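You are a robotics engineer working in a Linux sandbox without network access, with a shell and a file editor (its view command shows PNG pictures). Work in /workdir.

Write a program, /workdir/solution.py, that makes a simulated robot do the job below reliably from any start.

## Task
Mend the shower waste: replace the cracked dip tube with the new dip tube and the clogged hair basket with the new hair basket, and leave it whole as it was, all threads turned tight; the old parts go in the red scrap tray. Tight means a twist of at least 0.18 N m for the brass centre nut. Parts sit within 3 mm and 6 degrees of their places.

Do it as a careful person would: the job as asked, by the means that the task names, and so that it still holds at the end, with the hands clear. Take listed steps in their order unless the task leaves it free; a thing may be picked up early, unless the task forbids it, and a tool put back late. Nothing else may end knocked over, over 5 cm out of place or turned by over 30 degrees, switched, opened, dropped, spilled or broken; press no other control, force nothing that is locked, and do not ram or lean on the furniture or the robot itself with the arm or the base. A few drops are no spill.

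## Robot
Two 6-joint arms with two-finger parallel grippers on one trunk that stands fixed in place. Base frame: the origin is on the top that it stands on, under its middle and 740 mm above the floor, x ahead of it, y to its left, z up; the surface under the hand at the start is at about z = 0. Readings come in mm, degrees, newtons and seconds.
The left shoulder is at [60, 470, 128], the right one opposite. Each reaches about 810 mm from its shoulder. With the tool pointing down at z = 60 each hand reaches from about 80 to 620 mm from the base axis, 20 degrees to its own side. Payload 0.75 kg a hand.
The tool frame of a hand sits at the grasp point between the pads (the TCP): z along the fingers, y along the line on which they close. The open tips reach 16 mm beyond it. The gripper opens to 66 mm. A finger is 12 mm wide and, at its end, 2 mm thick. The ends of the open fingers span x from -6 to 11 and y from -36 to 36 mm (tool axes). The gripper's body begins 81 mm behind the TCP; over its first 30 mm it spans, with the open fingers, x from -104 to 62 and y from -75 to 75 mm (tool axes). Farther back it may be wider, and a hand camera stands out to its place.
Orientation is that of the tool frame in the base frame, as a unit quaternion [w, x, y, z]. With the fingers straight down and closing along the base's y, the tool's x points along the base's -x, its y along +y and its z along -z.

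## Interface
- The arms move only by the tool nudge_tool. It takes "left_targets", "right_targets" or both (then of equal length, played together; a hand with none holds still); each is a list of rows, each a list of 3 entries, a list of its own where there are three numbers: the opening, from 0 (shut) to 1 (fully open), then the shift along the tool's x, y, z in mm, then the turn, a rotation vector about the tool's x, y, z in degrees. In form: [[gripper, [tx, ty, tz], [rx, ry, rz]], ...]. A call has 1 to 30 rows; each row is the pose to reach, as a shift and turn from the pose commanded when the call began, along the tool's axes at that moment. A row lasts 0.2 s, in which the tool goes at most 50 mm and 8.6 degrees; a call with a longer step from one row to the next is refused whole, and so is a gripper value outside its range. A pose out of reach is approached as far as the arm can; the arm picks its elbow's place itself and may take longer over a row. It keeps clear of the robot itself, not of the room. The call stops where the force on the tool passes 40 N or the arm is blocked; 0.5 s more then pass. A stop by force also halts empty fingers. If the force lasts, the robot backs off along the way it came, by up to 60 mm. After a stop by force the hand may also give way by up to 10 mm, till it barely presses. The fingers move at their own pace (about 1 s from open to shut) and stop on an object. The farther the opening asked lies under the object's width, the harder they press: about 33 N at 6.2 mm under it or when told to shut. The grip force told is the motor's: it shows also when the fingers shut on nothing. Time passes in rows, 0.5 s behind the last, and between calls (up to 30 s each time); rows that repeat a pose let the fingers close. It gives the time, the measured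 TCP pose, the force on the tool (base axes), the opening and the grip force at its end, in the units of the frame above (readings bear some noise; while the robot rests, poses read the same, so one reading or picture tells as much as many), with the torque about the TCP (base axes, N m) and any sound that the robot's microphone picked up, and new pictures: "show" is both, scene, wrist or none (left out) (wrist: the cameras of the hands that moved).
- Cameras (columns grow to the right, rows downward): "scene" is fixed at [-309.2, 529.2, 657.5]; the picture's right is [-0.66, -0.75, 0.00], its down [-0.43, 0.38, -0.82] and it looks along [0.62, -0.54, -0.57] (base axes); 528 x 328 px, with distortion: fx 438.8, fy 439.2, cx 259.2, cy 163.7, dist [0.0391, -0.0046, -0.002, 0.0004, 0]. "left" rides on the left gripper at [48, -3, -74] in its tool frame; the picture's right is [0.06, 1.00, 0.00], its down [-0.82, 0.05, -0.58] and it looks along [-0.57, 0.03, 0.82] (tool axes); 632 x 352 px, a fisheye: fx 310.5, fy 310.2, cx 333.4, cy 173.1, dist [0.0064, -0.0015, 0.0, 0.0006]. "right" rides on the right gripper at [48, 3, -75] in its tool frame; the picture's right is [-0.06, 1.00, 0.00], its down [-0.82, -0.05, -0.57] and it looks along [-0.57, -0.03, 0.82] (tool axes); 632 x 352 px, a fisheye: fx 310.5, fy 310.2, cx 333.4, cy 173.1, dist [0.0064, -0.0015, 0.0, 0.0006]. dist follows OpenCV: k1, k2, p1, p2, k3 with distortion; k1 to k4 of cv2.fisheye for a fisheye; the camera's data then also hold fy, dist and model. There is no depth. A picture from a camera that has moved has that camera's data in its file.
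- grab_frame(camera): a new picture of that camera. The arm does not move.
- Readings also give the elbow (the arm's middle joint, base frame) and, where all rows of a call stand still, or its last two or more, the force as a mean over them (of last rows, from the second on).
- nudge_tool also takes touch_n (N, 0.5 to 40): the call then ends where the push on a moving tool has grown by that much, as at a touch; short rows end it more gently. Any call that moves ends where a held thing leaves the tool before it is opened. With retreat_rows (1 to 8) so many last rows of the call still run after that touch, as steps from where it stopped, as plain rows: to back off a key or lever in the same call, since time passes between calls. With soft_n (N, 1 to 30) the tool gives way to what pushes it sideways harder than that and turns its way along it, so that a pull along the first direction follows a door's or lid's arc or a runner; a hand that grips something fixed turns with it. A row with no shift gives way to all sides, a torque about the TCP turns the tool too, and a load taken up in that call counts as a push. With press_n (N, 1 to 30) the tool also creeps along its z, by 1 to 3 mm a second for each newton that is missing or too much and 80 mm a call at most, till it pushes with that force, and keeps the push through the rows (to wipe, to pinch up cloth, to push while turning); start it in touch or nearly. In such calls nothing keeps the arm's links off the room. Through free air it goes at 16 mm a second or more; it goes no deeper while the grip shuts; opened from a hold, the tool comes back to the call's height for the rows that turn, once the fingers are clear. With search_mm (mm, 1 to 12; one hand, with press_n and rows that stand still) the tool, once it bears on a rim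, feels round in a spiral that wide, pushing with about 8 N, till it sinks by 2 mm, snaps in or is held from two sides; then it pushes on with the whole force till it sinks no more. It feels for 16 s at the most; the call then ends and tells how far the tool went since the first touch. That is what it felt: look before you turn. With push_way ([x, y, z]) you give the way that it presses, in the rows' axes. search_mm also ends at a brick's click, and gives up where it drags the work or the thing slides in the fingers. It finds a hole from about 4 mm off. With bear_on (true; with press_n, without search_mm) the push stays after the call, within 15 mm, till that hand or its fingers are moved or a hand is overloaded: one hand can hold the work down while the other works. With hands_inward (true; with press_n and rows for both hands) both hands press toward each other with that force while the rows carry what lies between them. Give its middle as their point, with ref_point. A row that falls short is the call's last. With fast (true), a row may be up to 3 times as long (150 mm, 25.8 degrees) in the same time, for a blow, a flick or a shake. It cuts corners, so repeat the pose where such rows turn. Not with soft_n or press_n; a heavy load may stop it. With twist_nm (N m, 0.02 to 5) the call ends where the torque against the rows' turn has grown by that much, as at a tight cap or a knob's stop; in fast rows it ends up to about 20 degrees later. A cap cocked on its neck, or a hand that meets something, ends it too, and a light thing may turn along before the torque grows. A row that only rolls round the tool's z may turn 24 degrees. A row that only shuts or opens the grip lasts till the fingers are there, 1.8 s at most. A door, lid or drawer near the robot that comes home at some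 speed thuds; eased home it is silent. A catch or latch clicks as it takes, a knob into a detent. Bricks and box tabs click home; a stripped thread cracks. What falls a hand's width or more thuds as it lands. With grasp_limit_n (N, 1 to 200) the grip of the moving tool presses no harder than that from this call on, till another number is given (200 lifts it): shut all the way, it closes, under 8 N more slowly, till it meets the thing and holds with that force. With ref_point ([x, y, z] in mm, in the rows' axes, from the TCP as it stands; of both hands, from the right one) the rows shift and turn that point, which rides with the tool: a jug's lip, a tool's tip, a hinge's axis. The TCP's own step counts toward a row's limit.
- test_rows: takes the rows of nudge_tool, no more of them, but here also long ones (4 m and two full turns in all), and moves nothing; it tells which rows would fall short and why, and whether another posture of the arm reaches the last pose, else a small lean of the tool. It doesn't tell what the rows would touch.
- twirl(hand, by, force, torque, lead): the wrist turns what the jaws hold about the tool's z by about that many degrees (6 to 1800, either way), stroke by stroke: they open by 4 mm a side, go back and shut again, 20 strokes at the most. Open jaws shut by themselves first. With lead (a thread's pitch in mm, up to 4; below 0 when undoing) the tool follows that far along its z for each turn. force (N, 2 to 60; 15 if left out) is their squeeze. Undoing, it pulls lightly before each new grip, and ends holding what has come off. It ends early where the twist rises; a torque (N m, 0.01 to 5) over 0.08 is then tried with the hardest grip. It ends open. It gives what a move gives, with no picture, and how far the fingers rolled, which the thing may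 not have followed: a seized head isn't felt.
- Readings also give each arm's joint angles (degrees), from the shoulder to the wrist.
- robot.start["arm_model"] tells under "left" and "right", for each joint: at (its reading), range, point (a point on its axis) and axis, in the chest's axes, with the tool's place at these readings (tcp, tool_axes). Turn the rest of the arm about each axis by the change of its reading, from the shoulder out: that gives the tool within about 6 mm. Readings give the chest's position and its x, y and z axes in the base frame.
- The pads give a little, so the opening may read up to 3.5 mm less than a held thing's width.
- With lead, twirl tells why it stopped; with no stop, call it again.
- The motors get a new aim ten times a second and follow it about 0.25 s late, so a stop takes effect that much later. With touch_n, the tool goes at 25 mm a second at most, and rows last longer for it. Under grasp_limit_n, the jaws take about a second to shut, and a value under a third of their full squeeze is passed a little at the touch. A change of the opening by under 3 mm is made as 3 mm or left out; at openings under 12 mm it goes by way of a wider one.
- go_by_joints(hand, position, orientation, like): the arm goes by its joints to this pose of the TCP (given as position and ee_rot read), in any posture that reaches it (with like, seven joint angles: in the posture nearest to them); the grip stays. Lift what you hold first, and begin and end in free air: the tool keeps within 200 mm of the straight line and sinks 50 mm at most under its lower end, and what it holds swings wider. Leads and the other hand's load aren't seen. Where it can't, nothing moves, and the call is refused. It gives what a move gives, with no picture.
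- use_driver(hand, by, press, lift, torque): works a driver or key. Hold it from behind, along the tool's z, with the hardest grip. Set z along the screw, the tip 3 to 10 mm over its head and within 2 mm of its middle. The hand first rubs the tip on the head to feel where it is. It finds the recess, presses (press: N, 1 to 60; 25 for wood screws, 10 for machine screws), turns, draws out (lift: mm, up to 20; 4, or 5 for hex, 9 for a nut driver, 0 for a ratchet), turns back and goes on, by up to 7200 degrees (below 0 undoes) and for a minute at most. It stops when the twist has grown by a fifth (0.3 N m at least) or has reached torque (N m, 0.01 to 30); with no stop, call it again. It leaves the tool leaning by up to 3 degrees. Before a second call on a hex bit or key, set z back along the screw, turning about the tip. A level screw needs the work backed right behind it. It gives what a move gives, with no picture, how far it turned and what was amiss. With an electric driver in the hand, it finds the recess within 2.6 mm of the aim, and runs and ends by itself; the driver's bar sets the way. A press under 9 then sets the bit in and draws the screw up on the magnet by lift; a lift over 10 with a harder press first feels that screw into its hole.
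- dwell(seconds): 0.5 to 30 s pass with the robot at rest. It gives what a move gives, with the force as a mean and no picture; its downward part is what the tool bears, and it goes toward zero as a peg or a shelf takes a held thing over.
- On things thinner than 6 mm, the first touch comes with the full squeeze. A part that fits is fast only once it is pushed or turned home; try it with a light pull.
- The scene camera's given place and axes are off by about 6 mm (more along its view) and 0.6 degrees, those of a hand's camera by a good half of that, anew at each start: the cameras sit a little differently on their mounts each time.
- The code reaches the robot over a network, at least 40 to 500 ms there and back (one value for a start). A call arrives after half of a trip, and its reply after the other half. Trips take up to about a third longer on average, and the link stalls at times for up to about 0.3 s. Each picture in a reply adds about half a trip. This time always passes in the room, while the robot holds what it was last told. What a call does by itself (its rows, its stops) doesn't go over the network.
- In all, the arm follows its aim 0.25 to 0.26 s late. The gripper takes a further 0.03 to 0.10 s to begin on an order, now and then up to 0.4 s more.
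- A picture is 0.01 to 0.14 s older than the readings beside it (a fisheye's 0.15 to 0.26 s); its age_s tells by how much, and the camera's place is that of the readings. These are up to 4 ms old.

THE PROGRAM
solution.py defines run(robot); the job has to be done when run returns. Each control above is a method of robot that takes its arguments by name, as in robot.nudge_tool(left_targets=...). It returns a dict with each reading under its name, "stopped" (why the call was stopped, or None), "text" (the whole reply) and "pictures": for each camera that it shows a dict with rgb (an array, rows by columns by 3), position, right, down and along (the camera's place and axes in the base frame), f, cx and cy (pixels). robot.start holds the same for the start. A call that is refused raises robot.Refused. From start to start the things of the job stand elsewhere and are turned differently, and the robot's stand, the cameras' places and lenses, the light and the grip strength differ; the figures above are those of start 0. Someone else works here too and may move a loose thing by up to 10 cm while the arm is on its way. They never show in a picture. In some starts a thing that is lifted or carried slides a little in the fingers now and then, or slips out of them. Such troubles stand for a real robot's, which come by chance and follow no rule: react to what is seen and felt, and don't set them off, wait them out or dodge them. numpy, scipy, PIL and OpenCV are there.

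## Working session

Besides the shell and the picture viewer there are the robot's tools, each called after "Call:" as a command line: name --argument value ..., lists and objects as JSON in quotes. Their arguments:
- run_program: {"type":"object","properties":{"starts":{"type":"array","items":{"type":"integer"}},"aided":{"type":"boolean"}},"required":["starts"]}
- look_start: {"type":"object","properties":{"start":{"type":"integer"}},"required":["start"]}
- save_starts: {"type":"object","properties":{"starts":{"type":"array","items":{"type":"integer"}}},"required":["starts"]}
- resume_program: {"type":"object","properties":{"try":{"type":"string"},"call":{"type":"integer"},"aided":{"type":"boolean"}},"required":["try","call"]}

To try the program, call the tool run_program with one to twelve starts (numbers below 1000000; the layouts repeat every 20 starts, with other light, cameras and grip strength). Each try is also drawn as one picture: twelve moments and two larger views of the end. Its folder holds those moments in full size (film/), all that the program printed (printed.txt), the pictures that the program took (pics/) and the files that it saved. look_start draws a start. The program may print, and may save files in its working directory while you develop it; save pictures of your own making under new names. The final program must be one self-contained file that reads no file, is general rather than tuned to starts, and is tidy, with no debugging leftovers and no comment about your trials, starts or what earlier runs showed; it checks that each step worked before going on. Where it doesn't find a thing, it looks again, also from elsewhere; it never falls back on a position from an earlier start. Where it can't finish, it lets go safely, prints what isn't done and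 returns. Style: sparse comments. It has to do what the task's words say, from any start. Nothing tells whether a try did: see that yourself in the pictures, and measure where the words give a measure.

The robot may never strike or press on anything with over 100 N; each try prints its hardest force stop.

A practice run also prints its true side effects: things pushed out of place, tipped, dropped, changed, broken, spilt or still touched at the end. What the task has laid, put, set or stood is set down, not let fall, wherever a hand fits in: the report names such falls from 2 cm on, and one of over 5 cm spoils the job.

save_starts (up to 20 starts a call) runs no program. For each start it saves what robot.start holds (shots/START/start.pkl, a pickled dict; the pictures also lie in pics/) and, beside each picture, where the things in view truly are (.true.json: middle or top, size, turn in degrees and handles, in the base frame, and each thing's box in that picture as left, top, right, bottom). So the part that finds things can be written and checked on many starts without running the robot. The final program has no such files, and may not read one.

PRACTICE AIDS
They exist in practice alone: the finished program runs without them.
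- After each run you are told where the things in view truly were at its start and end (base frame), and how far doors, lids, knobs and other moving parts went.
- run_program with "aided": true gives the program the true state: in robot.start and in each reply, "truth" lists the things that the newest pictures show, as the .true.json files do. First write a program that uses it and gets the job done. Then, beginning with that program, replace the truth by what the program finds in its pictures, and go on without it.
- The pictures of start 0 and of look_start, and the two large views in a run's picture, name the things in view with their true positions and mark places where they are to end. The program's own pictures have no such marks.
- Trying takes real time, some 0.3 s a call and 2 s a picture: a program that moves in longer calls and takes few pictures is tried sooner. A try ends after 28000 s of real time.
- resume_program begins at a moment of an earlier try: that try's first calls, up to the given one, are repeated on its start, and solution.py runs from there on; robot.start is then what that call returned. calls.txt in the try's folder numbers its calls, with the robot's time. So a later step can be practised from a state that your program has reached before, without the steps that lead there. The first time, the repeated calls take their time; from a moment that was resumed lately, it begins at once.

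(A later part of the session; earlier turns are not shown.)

View /tmp/m0.png

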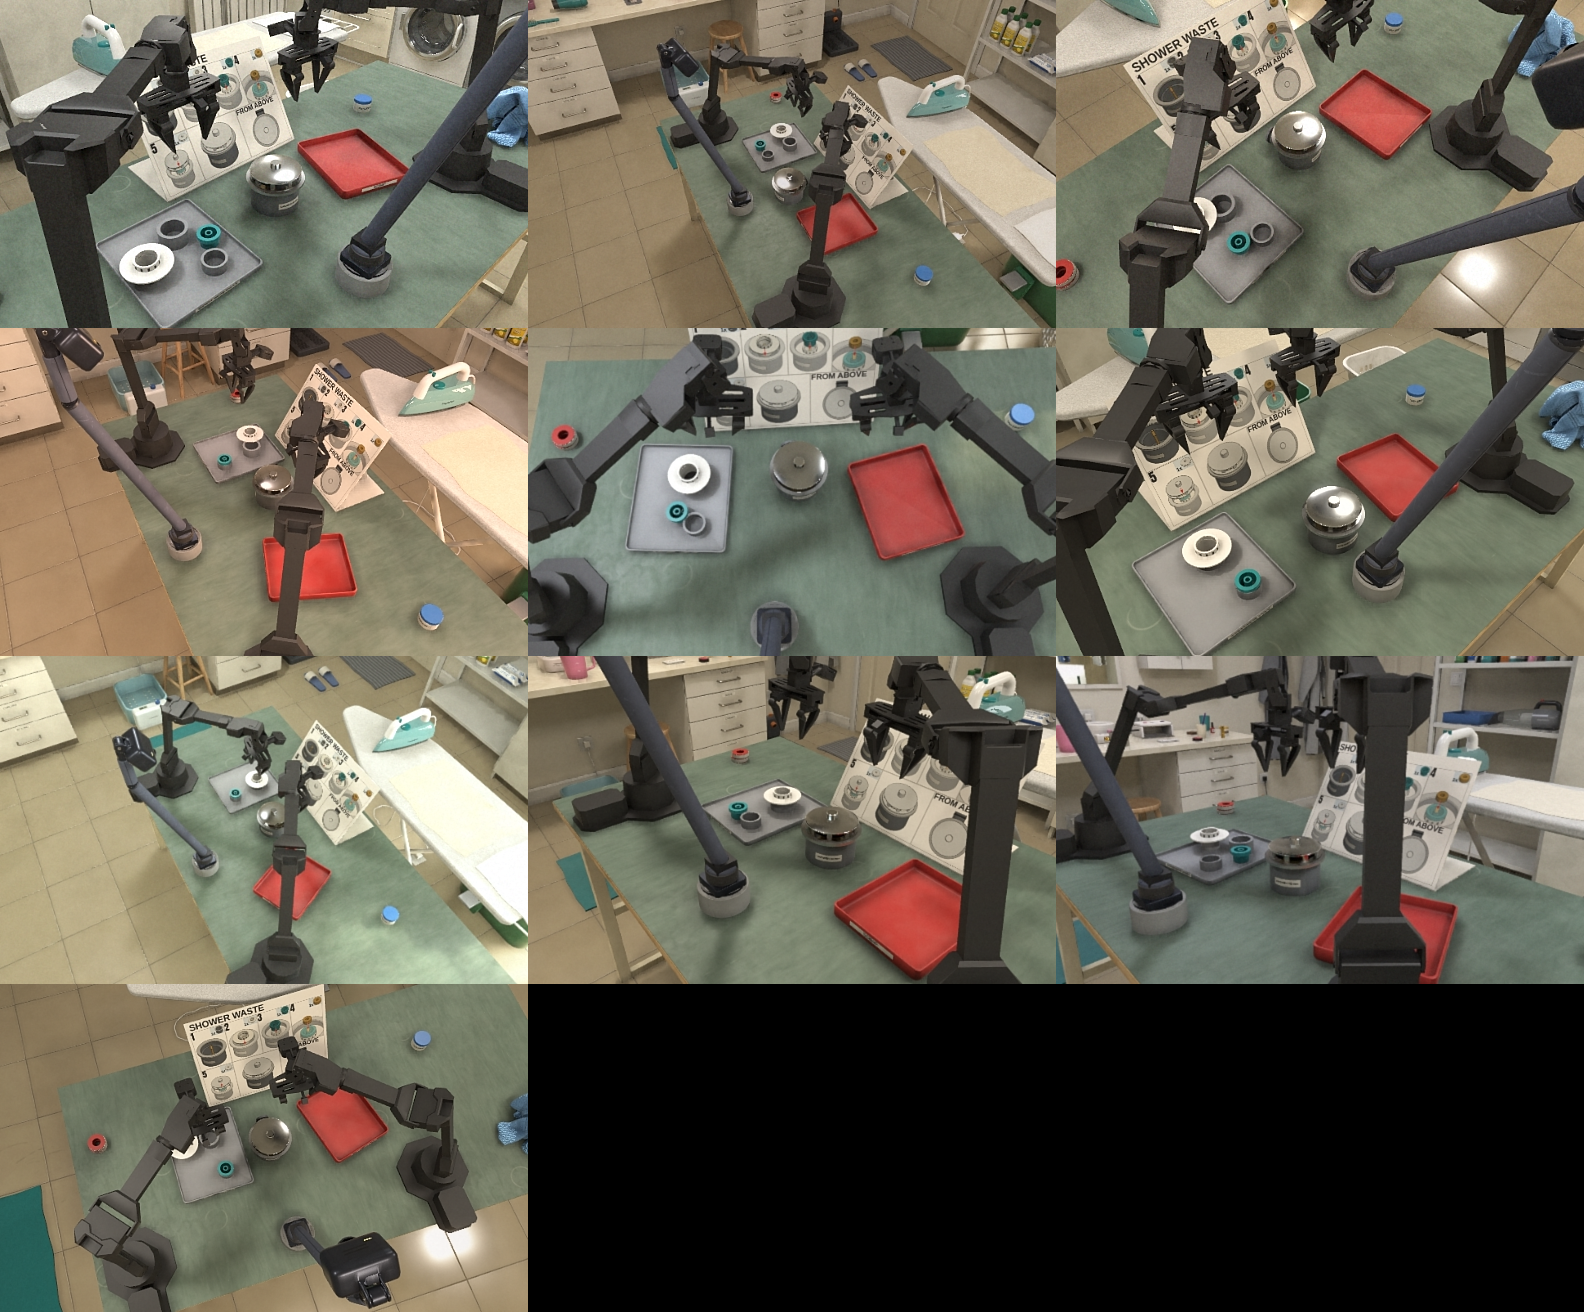

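View /tmp/m1.png

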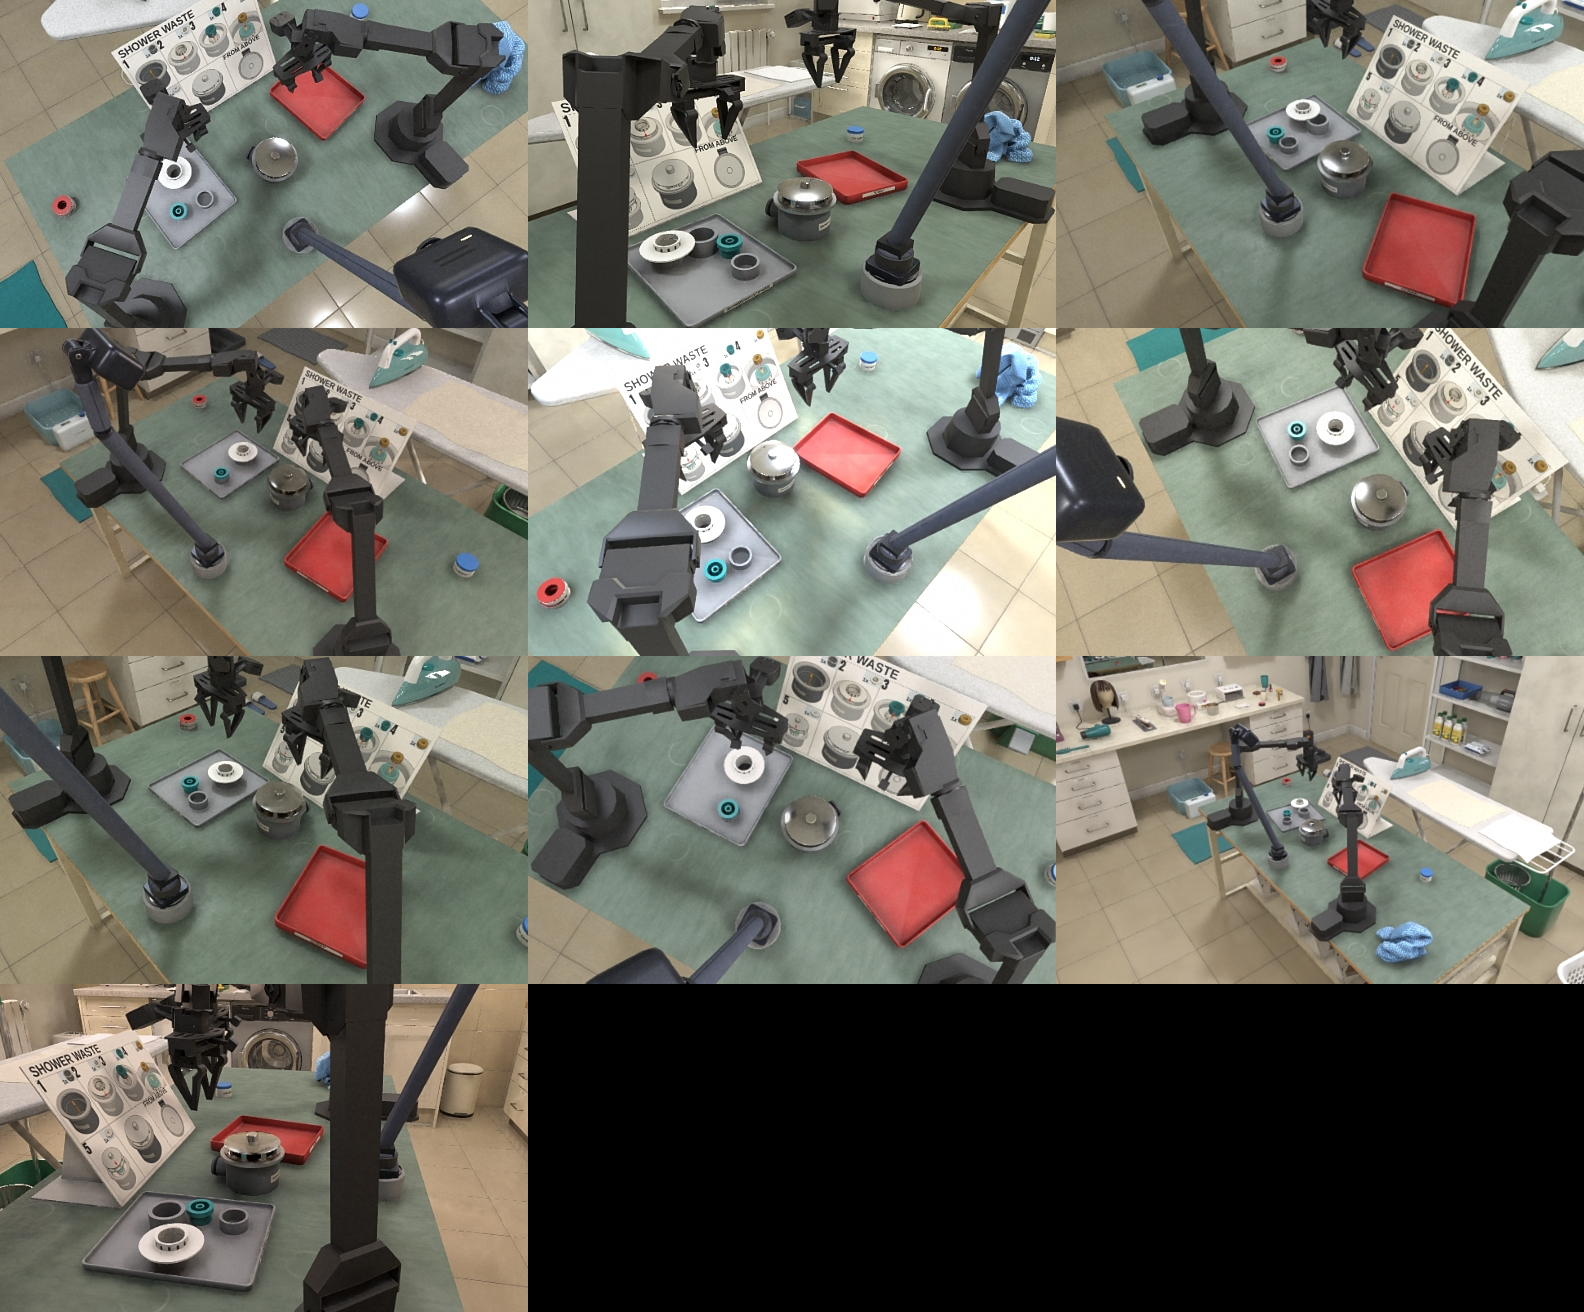

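```bash
mkdir -p /workdir/dev; cd /workdir; cat > dev/base.py <<'EOF'
import numpy as np, cv2, pickle, time
from scipy.spatial.transform import Rotation as Rot
np.set_printoptions(precision=2, suppress=True, linewidth=160)
DOWN = np.diag([-1., 1., -1.])
def rz(d): return Rot.from_euler('z', d, degrees=True).as_matrix()
def ry(d): return Rot.from_euler('y', d, degrees=True).as_matrix()
def rx(d): return Rot.from_euler('x', d, degrees=True).as_matrix()
LOG = []
class Arm:
    def __init__(s, robot, name):
        s.r, s.n, s.grip = robot, name, 1.0
        s.take(robot.start)
    def take(s, d):
        s.d = d
        s.p = np.array(d[s.n + '_position'], float)
        q = d[s.n + '_ee_rot']
        s.R = Rot.from_quat([q[1], q[2], q[3], q[0]]).as_matrix()
        s.w = d[s.n + '_width']
        s.F = np.array(d[s.n + '_force'])
        return d
    def rows(s, rows, **kw):
        return s.take(s.r.nudge_tool(**{s.n + '_targets': rows}, **kw))
    def move(s, p=None, R=None, grip=None, step=30., hold=0, **kw):
        if grip is not None: s.grip = grip
        dp = s.R.T @ (np.array(p, float) - s.p) if p is not None else np.zeros(3)
        rv = Rot.from_matrix(s.R.T @ R).as_rotvec(degrees=True) if R is not None else np.zeros(3)
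        n = int(max(1, np.ceil(np.linalg.norm(dp) / step), np.ceil(np.linalg.norm(rv) / 7)))
        rows = [[s.grip, (dp * k / n).tolist(), (rv * k / n).tolist()] for k in range(1, n + 1)]
        d = s.rows(rows + rows[-1:] * hold, **kw)
        s.say('move', p)
        return d
    def say(s, tag, p=None):
        print(f"{s.d['time_s']:6.1f} {s.n} {tag} want", None if p is None else np.array(p, float), 'at', s.p, 'rv', Rot.from_matrix(s.R @ DOWN.T).as_rotvec(degrees=True), 'F', s.F, 'T', s.d[s.n + '_wrist_torque'], 'w', s.w, s.d[s.n + '_gripper_force'], s.d['stopped'])
    def snap(s, tag, cam=None):
        d = s.r.grab_frame(camera=cam or s.n)
        LOG.append((tag, d))
        pickle.dump(LOG, open('log.pkl', 'wb'))
        return d
def truth(d, name):
    for t in d['truth']:
        if t['name'] == name and 'centre' in t: return t
EOF
cat > dev/e1.py <<'EOF'
def run(robot):
    L, R = Arm(robot, 'left'), Arm(robot, 'right')
    print(robot.start['truth'])
    R.move([250, -300, 280])
    L.move([330, 50, 260], ry(-15) @ DOWN); d = L.snap('leaf1'); print(d['text']); print(d.keys())
    L.move([340, -60, 260], ry(-15) @ DOWN); L.snap('leaf2')
    L.move([400, -150, 300], ry(-10) @ DOWN); L.snap('leaf3')
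    L.move([400, -50, 300], ry(-10) @ DOWN); L.snap('leaf4')
    L.move([400, 60, 300], ry(-10) @ DOWN); L.snap('leaf5')
    L.move([330, 60, 180], ry(-15) @ DOWN); L.snap('leaf6')
    L.move([220, -30, 170], DOWN); L.snap('body')
    L.move([150, -30, 130], ry(-20) @ DOWN); L.snap('body2')
    L.move([200, 170, 150], DOWN); L.snap('tray')
    L.move([200, 170, 70], DOWN); L.snap('basket')
    L.move([200, 300, 90], DOWN); L.snap('tube')
    L.move([150, 300, 70], ry(-25) @ DOWN); d = L.snap('tube2')
    print(d.get('truth'))
EOF
cat dev/base.py dev/e1.py > solution.py
```

```text
(no output)
```

Call:
run_program --starts '[0]' --aided true

```text
start 0: the program ran to its end; ended at 26 s after 25 calls; force stops 0; side effects: none; picture: runs/002_start0/film.png
truly, at the start (base frame, mm): shower waste body middle [285.0, -32.0, 45.0], turned -95.0 degrees; new dip tube middle [269.0, 302.0, 28.0], turned -171.0 degrees; new hair basket middle [263.0, 166.0, 19.0], turned -88.0 degrees; chrome waste cover middle [275.0, -31.0, 90.0], turned -95.0 degrees; cracked dip tube middle [275.0, -31.0, 42.0], turned -95.0 degrees; red scrap tray top [252.0, -283.0, 4.0], turned -108.0 degrees; waste spares tray middle [275.0, 235.0, 19.0], turned -90.0 degrees; red scrap tray middle [252.0, -283.0, 14.0], turned -108.0 degrees; shower waste leaflet middle [533.0, -51.0, 133.0], turned -90.0 degrees
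truly, at the end (base frame, mm): shower waste body middle [285.0, -32.0, 45.0], turned -95.0 degrees; new dip tube middle [269.0, 302.0, 28.0], turned -171.0 degrees; new hair basket middle [263.0, 166.0, 19.0], turned -88.0 degrees; brass centre nut middle [275.0, -31.0, 83.0], turned -95.0 degrees; chrome waste cover middle [275.0, -31.0, 90.0], turned -95.0 degrees; cracked dip tube middle [275.0, -31.0, 42.0], turned -95.0 degrees; clogged hair basket middle [275.0, -31.0, 60.0], turned -95.0 degrees; red scrap tray top [252.0, -283.0, 4.0], turned -108.0 degrees; waste spares tray middle [275.0, 235.0, 19.0], turned -90.0 degrees; red scrap tray middle [252.0, -283.0, 14.0], turned -108.0 degrees; thread tape reel middle [412.0, 557.0, 23.0], turned -90.0 degrees; thread tape reel middle [410.0, 560.0, 8.0], turned -90.0 degrees; tap grease tub middle [430.0, -560.0, 20.0], turned -110.0 degrees; shower waste leaflet middle [533.0, -51.0, 133.0], turned -90.0 degrees
[204.  170.6 152.7] rv [-0.8  -0.46  0.34] F [ 2.5 -4.7  0.3] T [-0.11, -0.11, 0.03] w 66.0 0.0 None
  21.1 left move want [200. 170.  70.] at [199.6 170.1  75.6] rv [-0.92 -0.11  0.  ] F [ 1.2 -0.8  2.6] T [0.13, 0.05, -0.03] w 66.0 0.0 None
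  23.4 left move want [200. 300.  90.] at [199.  298.8  87.1] rv [-0.11  0.34 -0.23] F [ 2.1 -2.3 -1.1] T [-0.13, -0.07, 0.04] w 66.0 0.0 None
  25.5 left move want [150. 300.  70.] at [149.9 299.8  70.7] rv [ -0.46 -24.96   0.46] F [ 0.7 -1.1  0.9] T [-0.12, 0.06, -0.04] w 66.0 0.0 None
[{'name': 'shower waste body', 'centre': [285.0, -32.0, 45.0], 'size': [132.0, 153.0, 89.0], 'yaw': -95.0, 'tilt': 0, 'foot_top_z': [0.0, 89.0]}, {'name': 'new dip tube', 'centre': [269.0, 302.0, 28.0], 'size': [99.0, 99.0, 48.0], 'yaw': -171.0, 'tilt': 0, 'foot_top_z': [4.0, 52.0]}, {'name': 'new hair basket', 'centre': [263.0, 166.0, 19.0], 'size': [49.0, 49.0, 30.0], 'yaw': -88.0, 'tilt': 0, 'foot_top_z': [4.0, 34.0]}, {'name': 'brass centre nut', 'centre': [275.0, -31.0, 83.0], 'size': [27.0, 27.0, 14.0], 'yaw': -95.0, 'tilt': 0, 'foot_top_z': [76.0, 90.0]}, {'name': 'chrome waste cover', 'centre': [275.0, -31.0, 90.0], 'size': [116.0, 116.0, 45.0], 'yaw': -95.0, 'tilt': 0, 'foot_top_z': [67.0, 112.0]}, {'name': 'cracked dip tube', 'centre': [275.0, -31.0, 42.0], 'size': [99.0, 99.0, 48.0], 'yaw': -95.0, 'tilt': 0, 'foot_top_z': [18.0, 66.0]}, {'name': 'clogged hair basket', 'centre': [275.0, -31.0, 60.0], 'size': [49.0, 49.0, 30.0], 'yaw': -95.0, 'tilt': 0, 'foot_top_z': [45.0, 75.0]}, {'name': 'red scrap tray', 'top': [252.0, -283.0, 4.0], 'size': [188.0, 228.0], 'yaw': -108.0}, {'name': 'waste spares tray', 'centre': [275.0, 235.0, 19.0], 'size': [228.0, 268.0, 38.0], 'yaw': -90.0, 'tilt': 0, 'foot_top_z': [0.0, 38.0]}, {'name': 'red scrap tray', 'centre': [252.0, -283.0, 14.0], 'size': [200.0, 240.0, 28.0], 'yaw': -108.0, 'tilt': 0, 'foot_top_z': [0.0, 28.0]}, {'name': 'thread tape reel', 'centre': [412.0, 557.0, 23.0], 'size': [54.0, 51.0, 15.0], 'yaw': -90.0, 'tilt': 0, 'foot_top_z':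 [15.0, 30.0]}, {'name': 'thread tape reel', 'centre': [410.0, 560.0, 8.0], 'size': [54.0, 51.0, 15.0], 'yaw': -90.0, 'tilt': 0, 'foot_top_z': [0.0, 15.0]}, {'name': 'tap grease tub', 'centre': [430.0, -560.0, 20.0], 'size': [55.0, 55.0, 40.0], 'yaw': -110.0, 'tilt': 0, 'foot_top_z': [0.0, 40.0]}, {'name': 'shower waste leaflet', 'centre': [533.0, -51.0, 133.0], 'size': [420.0, 193.0, 265.0], 'yaw': -90.0, 'tilt': 0, 'foot_top_z': [0.0, 265.0]}]
```

```bash
cd /workdir; ls runs/002_start0 runs/002_start0/pics runs/002_start0/film; cut -c1-260 runs/002_start0/printed.txt; cat runs/002_start0/calls.txt | cut -c1-150 | head -8
cat > dev/mont.py <<'EOF'
import sys, pickle, numpy as np, cv2
def mont(ims, cols, out, scale=1.0, labels=None):
    ims=[cv2.resize(i,None,fx=scale,fy=scale,interpolation=cv2.INTER_CUBIC if scale>1 else cv2.INTER_AREA) if scale!=1 else i.copy() for i in ims]
    h=max(i.shape[0] for i in ims); w=max(i.shape[1] for i in ims)
    rows=(len(ims)+cols-1)//cols
    W=np.zeros((rows*h,cols*w,3),np.uint8)
    for k,i in enumerate(ims):
        i=np.ascontiguousarray(i)
        if labels: cv2.putText(i,str(labels[k]),(3,14),0,0.5,(255,255,0),1)
        W[k//cols*h:k//cols*h+i.shape[0],k%cols*w:k%cols*w+i.shape[1]]=i
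    cv2.imwrite(out,W[...,::-1])
if __name__=='__main__':
    L=pickle.load(open(sys.argv[1]+'/log.pkl','rb'))
    cols=int(sys.argv[2]); sc=float(sys.argv[3]); tags=sys.argv[4:]
    S=[(t,d) for t,d in L if not tags or any(t==g or (g.endswith('*') and t.startswith(g[:-1])) for g in tags)]
    mont([list(d['pictures'].values())[0]['rgb'][::-1,::-1] if 'scene' not in d['pictures'] else d['pictures']['scene']['rgb'] for t,d in S],cols,'/tmp/m.png',sc,[t for t,d in S])
EOF
python3 dev/mont.py runs/002_start0 2 1.4 'leaf*'; cp /tmp/m.png /tmp/m1.png;  python3 dev/mont.py runs/002_start0 2 1.4 body body2 tray basket tube tube2
```

```text
runs/002_start0:
calls.txt
film
film.png
log.pkl
pics
printed.txt
solution.py

runs/002_start0/film:
00_0s.png
01_0s.png
02_5s.png
03_5s.png
04_12s.png
05_12s.png
06_19s.png
07_19s.png
08_25s.png
09_25s.png
10_26s.png
11_26s.png

runs/002_start0/pics:
000_left.json
000_left.png
000_right.json
000_right.png
000_scene.json
000_scene.png
003_left.json
003_left.png
006_left.json
006_left.png
008_left.json
008_left.png
010_left.json
010_left.png
012_left.json
012_left.png
015_left.json
015_left.png
017_left.json
017_left.png
019_left.json
019_left.png
022_left.json
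022_left.png
024_left.json
024_left.png
026_left.json
026_left.png
029_left.json
029_left.png
[{'name': 'shower waste body', 'centre': [285.0, -32.0, 45.0], 'size': [132.0, 153.0, 89.0], 'yaw': -95.0, 'tilt': 0, 'foot_top_z': [0.0, 89.0]}, {'name': 'new dip tube', 'centre': [269.0, 302.0, 28.0], 'size': [99.0, 99.0, 48.0], 'yaw': -171.0, 'tilt': 0, 'fo
   1.9 right move want [ 250. -300.  280.] at [ 251.9 -297.   280.6] rv [-0.34  0.46  0.34] F [2.6 2.4 1.6] T [0.11, -0.15, 0.03] w 66.0 0.1 None
   3.8 left move want [330.  50. 260.] at [327.3  51.6 262. ] rv [  0.11 -14.7   -0.34] F [-3.8  6.8 -4.4] T [-0.12, 0.02, -0.06] w 66.0 0.1 None
taken
dict_keys(['stopped', 'text', 'taken', 'truth', 'pictures'])
   5.5 left move want [340. -60. 260.] at [333.6  10.1 263.8] rv [ -0.46 -15.29   0.23] F [-1.4  2.2 -1. ] T [-0.1, -0.04, -0.05] w 66.0 0.0 None
   7.0 left move want [ 400. -150.  300.] at [333.7  10.1 264.7] rv [ -0.57 -15.4    0.34] F [ 0.1 -0.3  1.4] T [0.0, 0.03, -0.04] w 66.0 0.1 None
   8.4 left move want [400. -50. 300.] at [333.7  10.1 264.3] rv [ -0.57 -15.4    0.34] F [0.4 0.  1.4] T [-0.02, 0.05, 0.0] w 66.0 0.0 None
   9.9 left move want [400.  60. 300.] at [341.8  18.1 262.8] rv [  0.34 -14.48   0.46] F [-2.5  3.4 -1. ] T [-0.09, -0.09, 0.0] w 66.0 0.0 None
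  12.1 left move want [330.  60. 180.] at [330.5  55.2 174.5] rv [  0.69 -14.36  -0.57] F [ 3.6 -7.7  1.8] T [0.06, 0.04, 0.01] w 66.0 0.0 None
  14.3 left move want [220. -30. 170.] at [219.3 -26.6 176.3] rv [-1.03 -1.03 -0.11] F [-3.1  8.1 -3. ] T [-0.09, -0.09, -0.02] w 66.0 0.0 None
  16.2 left move want [150. -30. 130.] at [147.9 -34.  122.9] rv [  1.04 -19.45  -0.12] F [ 0.  -8.7  1.5] T [0.1, 0.0, 0.02] w 66.0 0.0 None
  19.2 left move want [200. 170. 150.] at [204.  170.6 152.7] rv [-0.8  -0.46  0.34] F [ 2.5 -4.7  0.3] T [-0.11, -0.11, 0.03] w 66.0 0.0 None
  21.1 left move want [200. 170.  70.] at [199.6 170.1  75.6] rv [-0.92 -0.11  0.  ] F [ 1.2 -0.8  2.6] T [0.13, 0.05, -0.03] w 66.0 0.0 None
  23.4 left move want [200. 300.  90.] at [199.  298.8  87.1] rv [-0.11  0.34 -0.23] F [ 2.1 -2.3 -1.1] T [-0.13, -0.07, 0.04] w 66.0 0.0 None
  25.5 left move want [150. 300.  70.] at [149.9 299.8  70.7] rv [ -0.46 -24.96   0.46] F [ 0.7 -1.1  0.9] T [-0.12, 0.06, -0.04] w 66.0 0.0 None
[{'name': 'shower waste body', 'centre': [285.0, -32.0, 45.0], 'size': [132.0, 153.0, 89.0], 'yaw': -95.0, 'tilt': 0, 'foot_top_z': [0.0, 89.0]}, {'name': 'new dip tube', 'centre': [269.0, 302.0, 28.0], 'size': [99.0, 99.0, 48.0], 'yaw': -171.0, 'tilt': 0, 'fo
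1 1.9 s nudge_tool
2 3.8 s nudge_tool
3 4.1 s grab_frame
4 5.5 s nudge_tool
5 5.8 s grab_frame
6 7.0 s nudge_tool
7 7.3 s grab_frame
8 8.4 s nudge_tool
```

View /tmp/m1.png

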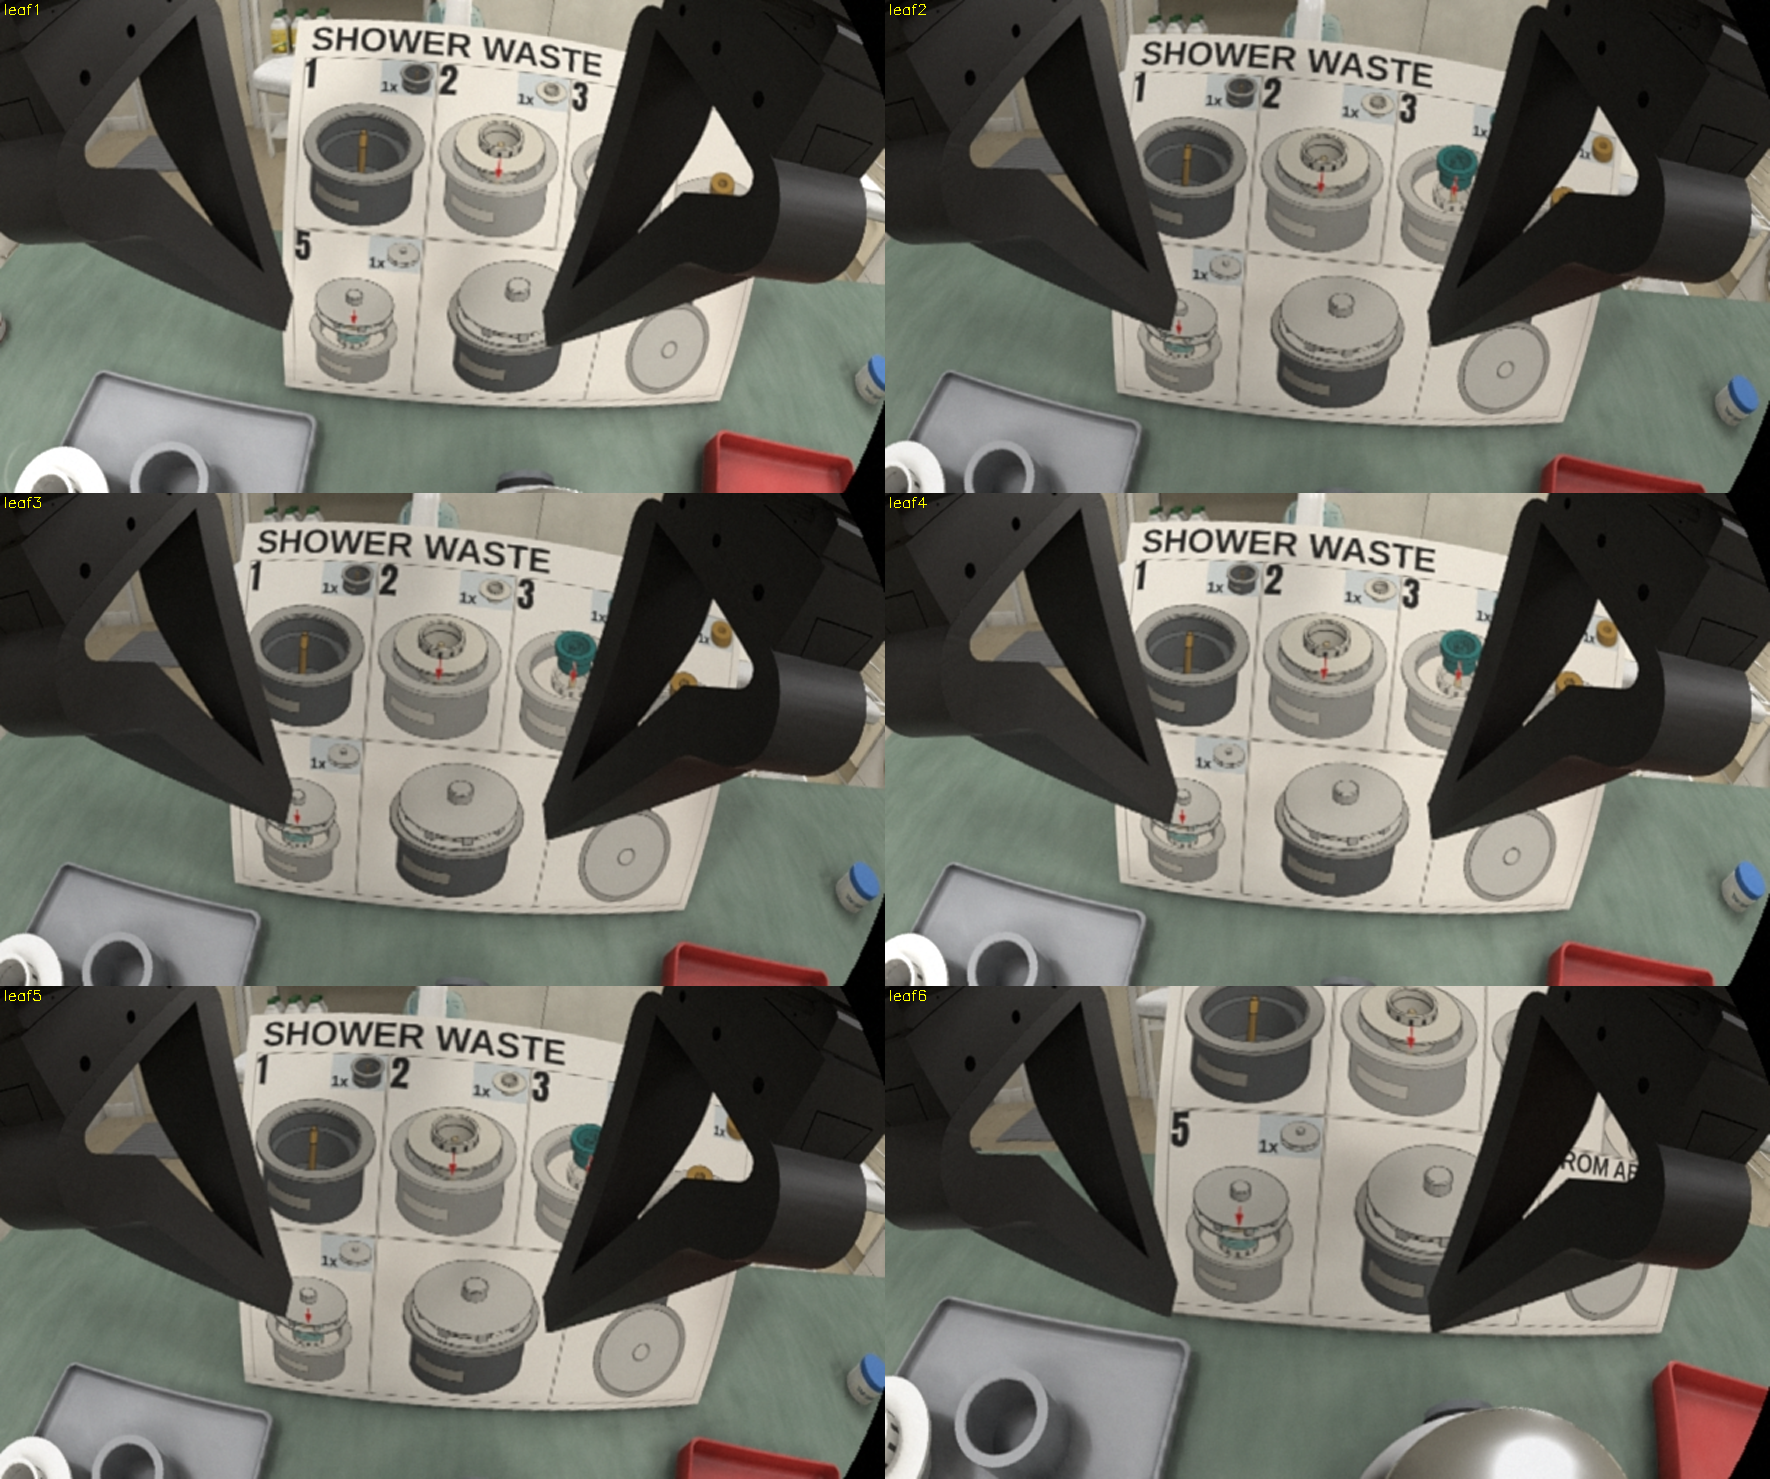

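View /tmp/m.png

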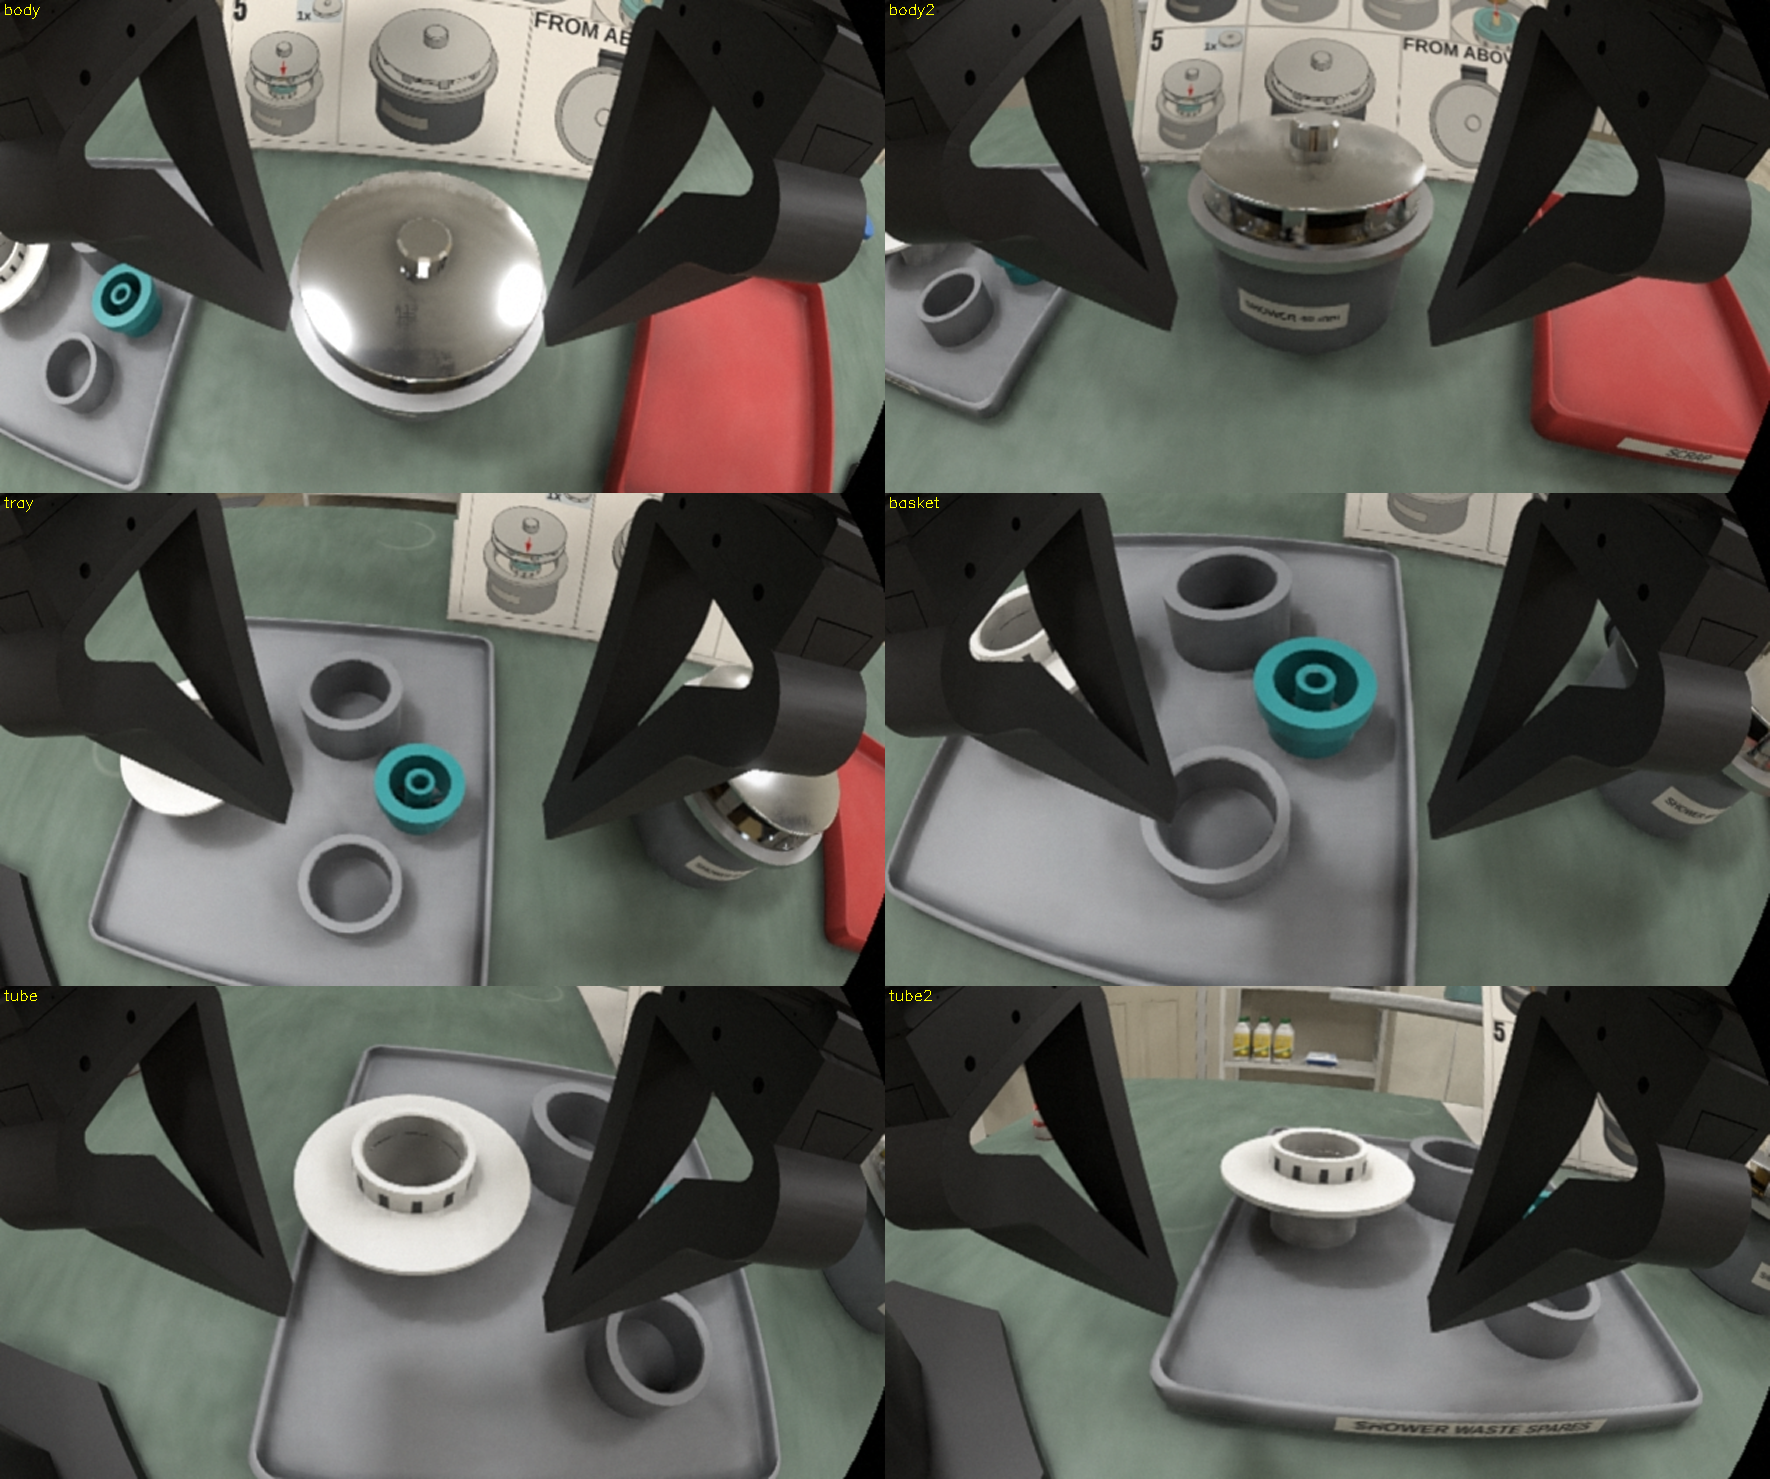

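```bash
cd /workdir; cat > dev/cam.py <<'EOF'
import numpy as np, cv2
class Cam:
    def __init__(s, p):
        s.rgb = p['rgb']; s.o = np.array(p['position'], float)
        R = np.array([p['right'], p['down'], p['along']], float).T
        u, _, v = np.linalg.svd(R); s.R = u @ v
        s.f = np.array([p['f'], p.get('fy', p['f'])]); s.c = np.array([p['cx'], p['cy']])
        s.k = np.array(p['dist'], float); s.fish = p['model'] == 'fisheye'
    def pix(s, Q):
        Q = np.asarray(Q, float)
        if s.fish:
            r = np.maximum(np.hypot(Q[..., 0], Q[..., 1]), 1e-9); t = np.arctan2(r, Q[..., 2]); t2 = t * t; k = s.k
            return Q[..., :2] * (t * (1 + t2 * (k[0] + t2 * (k[1] + t2 * (k[2] + t2 * k[3])))) / r)[..., None] * s.f + s.c
        x, y = Q[..., 0] / Q[..., 2], Q[..., 1] / Q[..., 2]; r2 = x * x + y * y; k = s.k
        g = 1 + r2 * (k[0] + r2 * (k[1] + r2 * k[4]))
        return np.stack([x * g + 2 * k[2] * x * y + k[3] * (r2 + 2 * x * x), y * g + k[2] * (r2 + 2 * y * y) + 2 * k[3] * x * y], -1) * s.f + s.c
    def proj(s, P): return s.pix((np.asarray(P, float) - s.o) @ s.R)
    def rayc(s, uv):
        m = (np.asarray(uv, float) - s.c) / s.f
        td = np.maximum(np.linalg.norm(m, axis=-1), 1e-9); t = td.copy(); k = s.k
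        for _ in range(5):
            t2 = t * t; t = td / (1 + t2 * (k[0] + t2 * (k[1] + t2 * (k[2] + t2 * k[3]))))
        return np.concatenate([m * (np.sin(t) / td)[..., None], np.cos(t)[..., None]], -1)
def circ(c, r, z, n=90):
    a = np.linspace(0, 2 * np.pi, n, endpoint=False)
    return np.stack([c[0] + r * np.cos(a), c[1] + r * np.sin(a), np.full(n, z)], -1)
def draw(im, uv, col=(255, 0, 255), sc=1, dots=False):
    p = np.round(((uv + .5) * sc - .5) * 16).astype(np.int32)
    if dots:
        for q in p: cv2.circle(im, (int(q[0]), int(q[1])), 14, col, -1, cv2.LINE_AA, 4)
    else: cv2.polylines(im, [p], True, col, 1, cv2.LINE_AA, 4)
EOF
cat > /tmp/a.py <<'EOF'
import sys; sys.path.insert(0,'dev')
from cam import *; from mont import mont; import pickle,json
ims=[]
L=pickle.load(open('runs/002_start0/log.pkl','rb'))
def ann(c,T):
    im=c.rgb.copy()
    for t in T:
        if 'centre' not in t: continue
        n=t['name'];p=t['centre']
        if n=='chrome waste cover': draw(im,c.proj(circ(p,58,97)));draw(im,c.proj(circ(p,11,112)))
        if n=='new hair basket': draw(im,c.proj(circ(p,24.5,t['foot_top_z'][1])))
        if n=='new dip tube': draw(im,c.proj(circ(p,49.5,40)));draw(im,c.proj(circ(p,23,52)))
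        if 'tray' in n:
            a=np.radians(t['yaw']);R=np.array([[np.cos(a),-np.sin(a)],[np.sin(a),np.cos(a)]]);h=np.array(t['size'][:2])/2
            C=np.array([[1,1],[1,-1],[-1,-1],[-1,1],[1,1]])*h
            P=np.concatenate([np.linspace(C[i],C[i+1],20) for i in range(4)])@R.T+p[:2]
            draw(im,c.proj(np.c_[P,np.full(len(P),28 if 'red' in n else 14)]))
    return im[::-1,::-1]
for t,d in L[6:10]: ims.append(ann(Cam(d['pictures']['left']),d['truth']))
for s in (1,2,3,4):
    d=pickle.load(open(f'shots/{s}/start.pkl','rb'))
    T=sum([json.load(open(f'shots/{s}/pics/000_{c}.true.json'))['things'] for c in ('scene','left','right')],[])
    for h in ('left','right'): ims.append(ann(Cam(d['pictures'][h]),T))
mont(ims,3,'/tmp/m.png')
EOF
python3 /tmp/a.py
```

```text
(no output)
```

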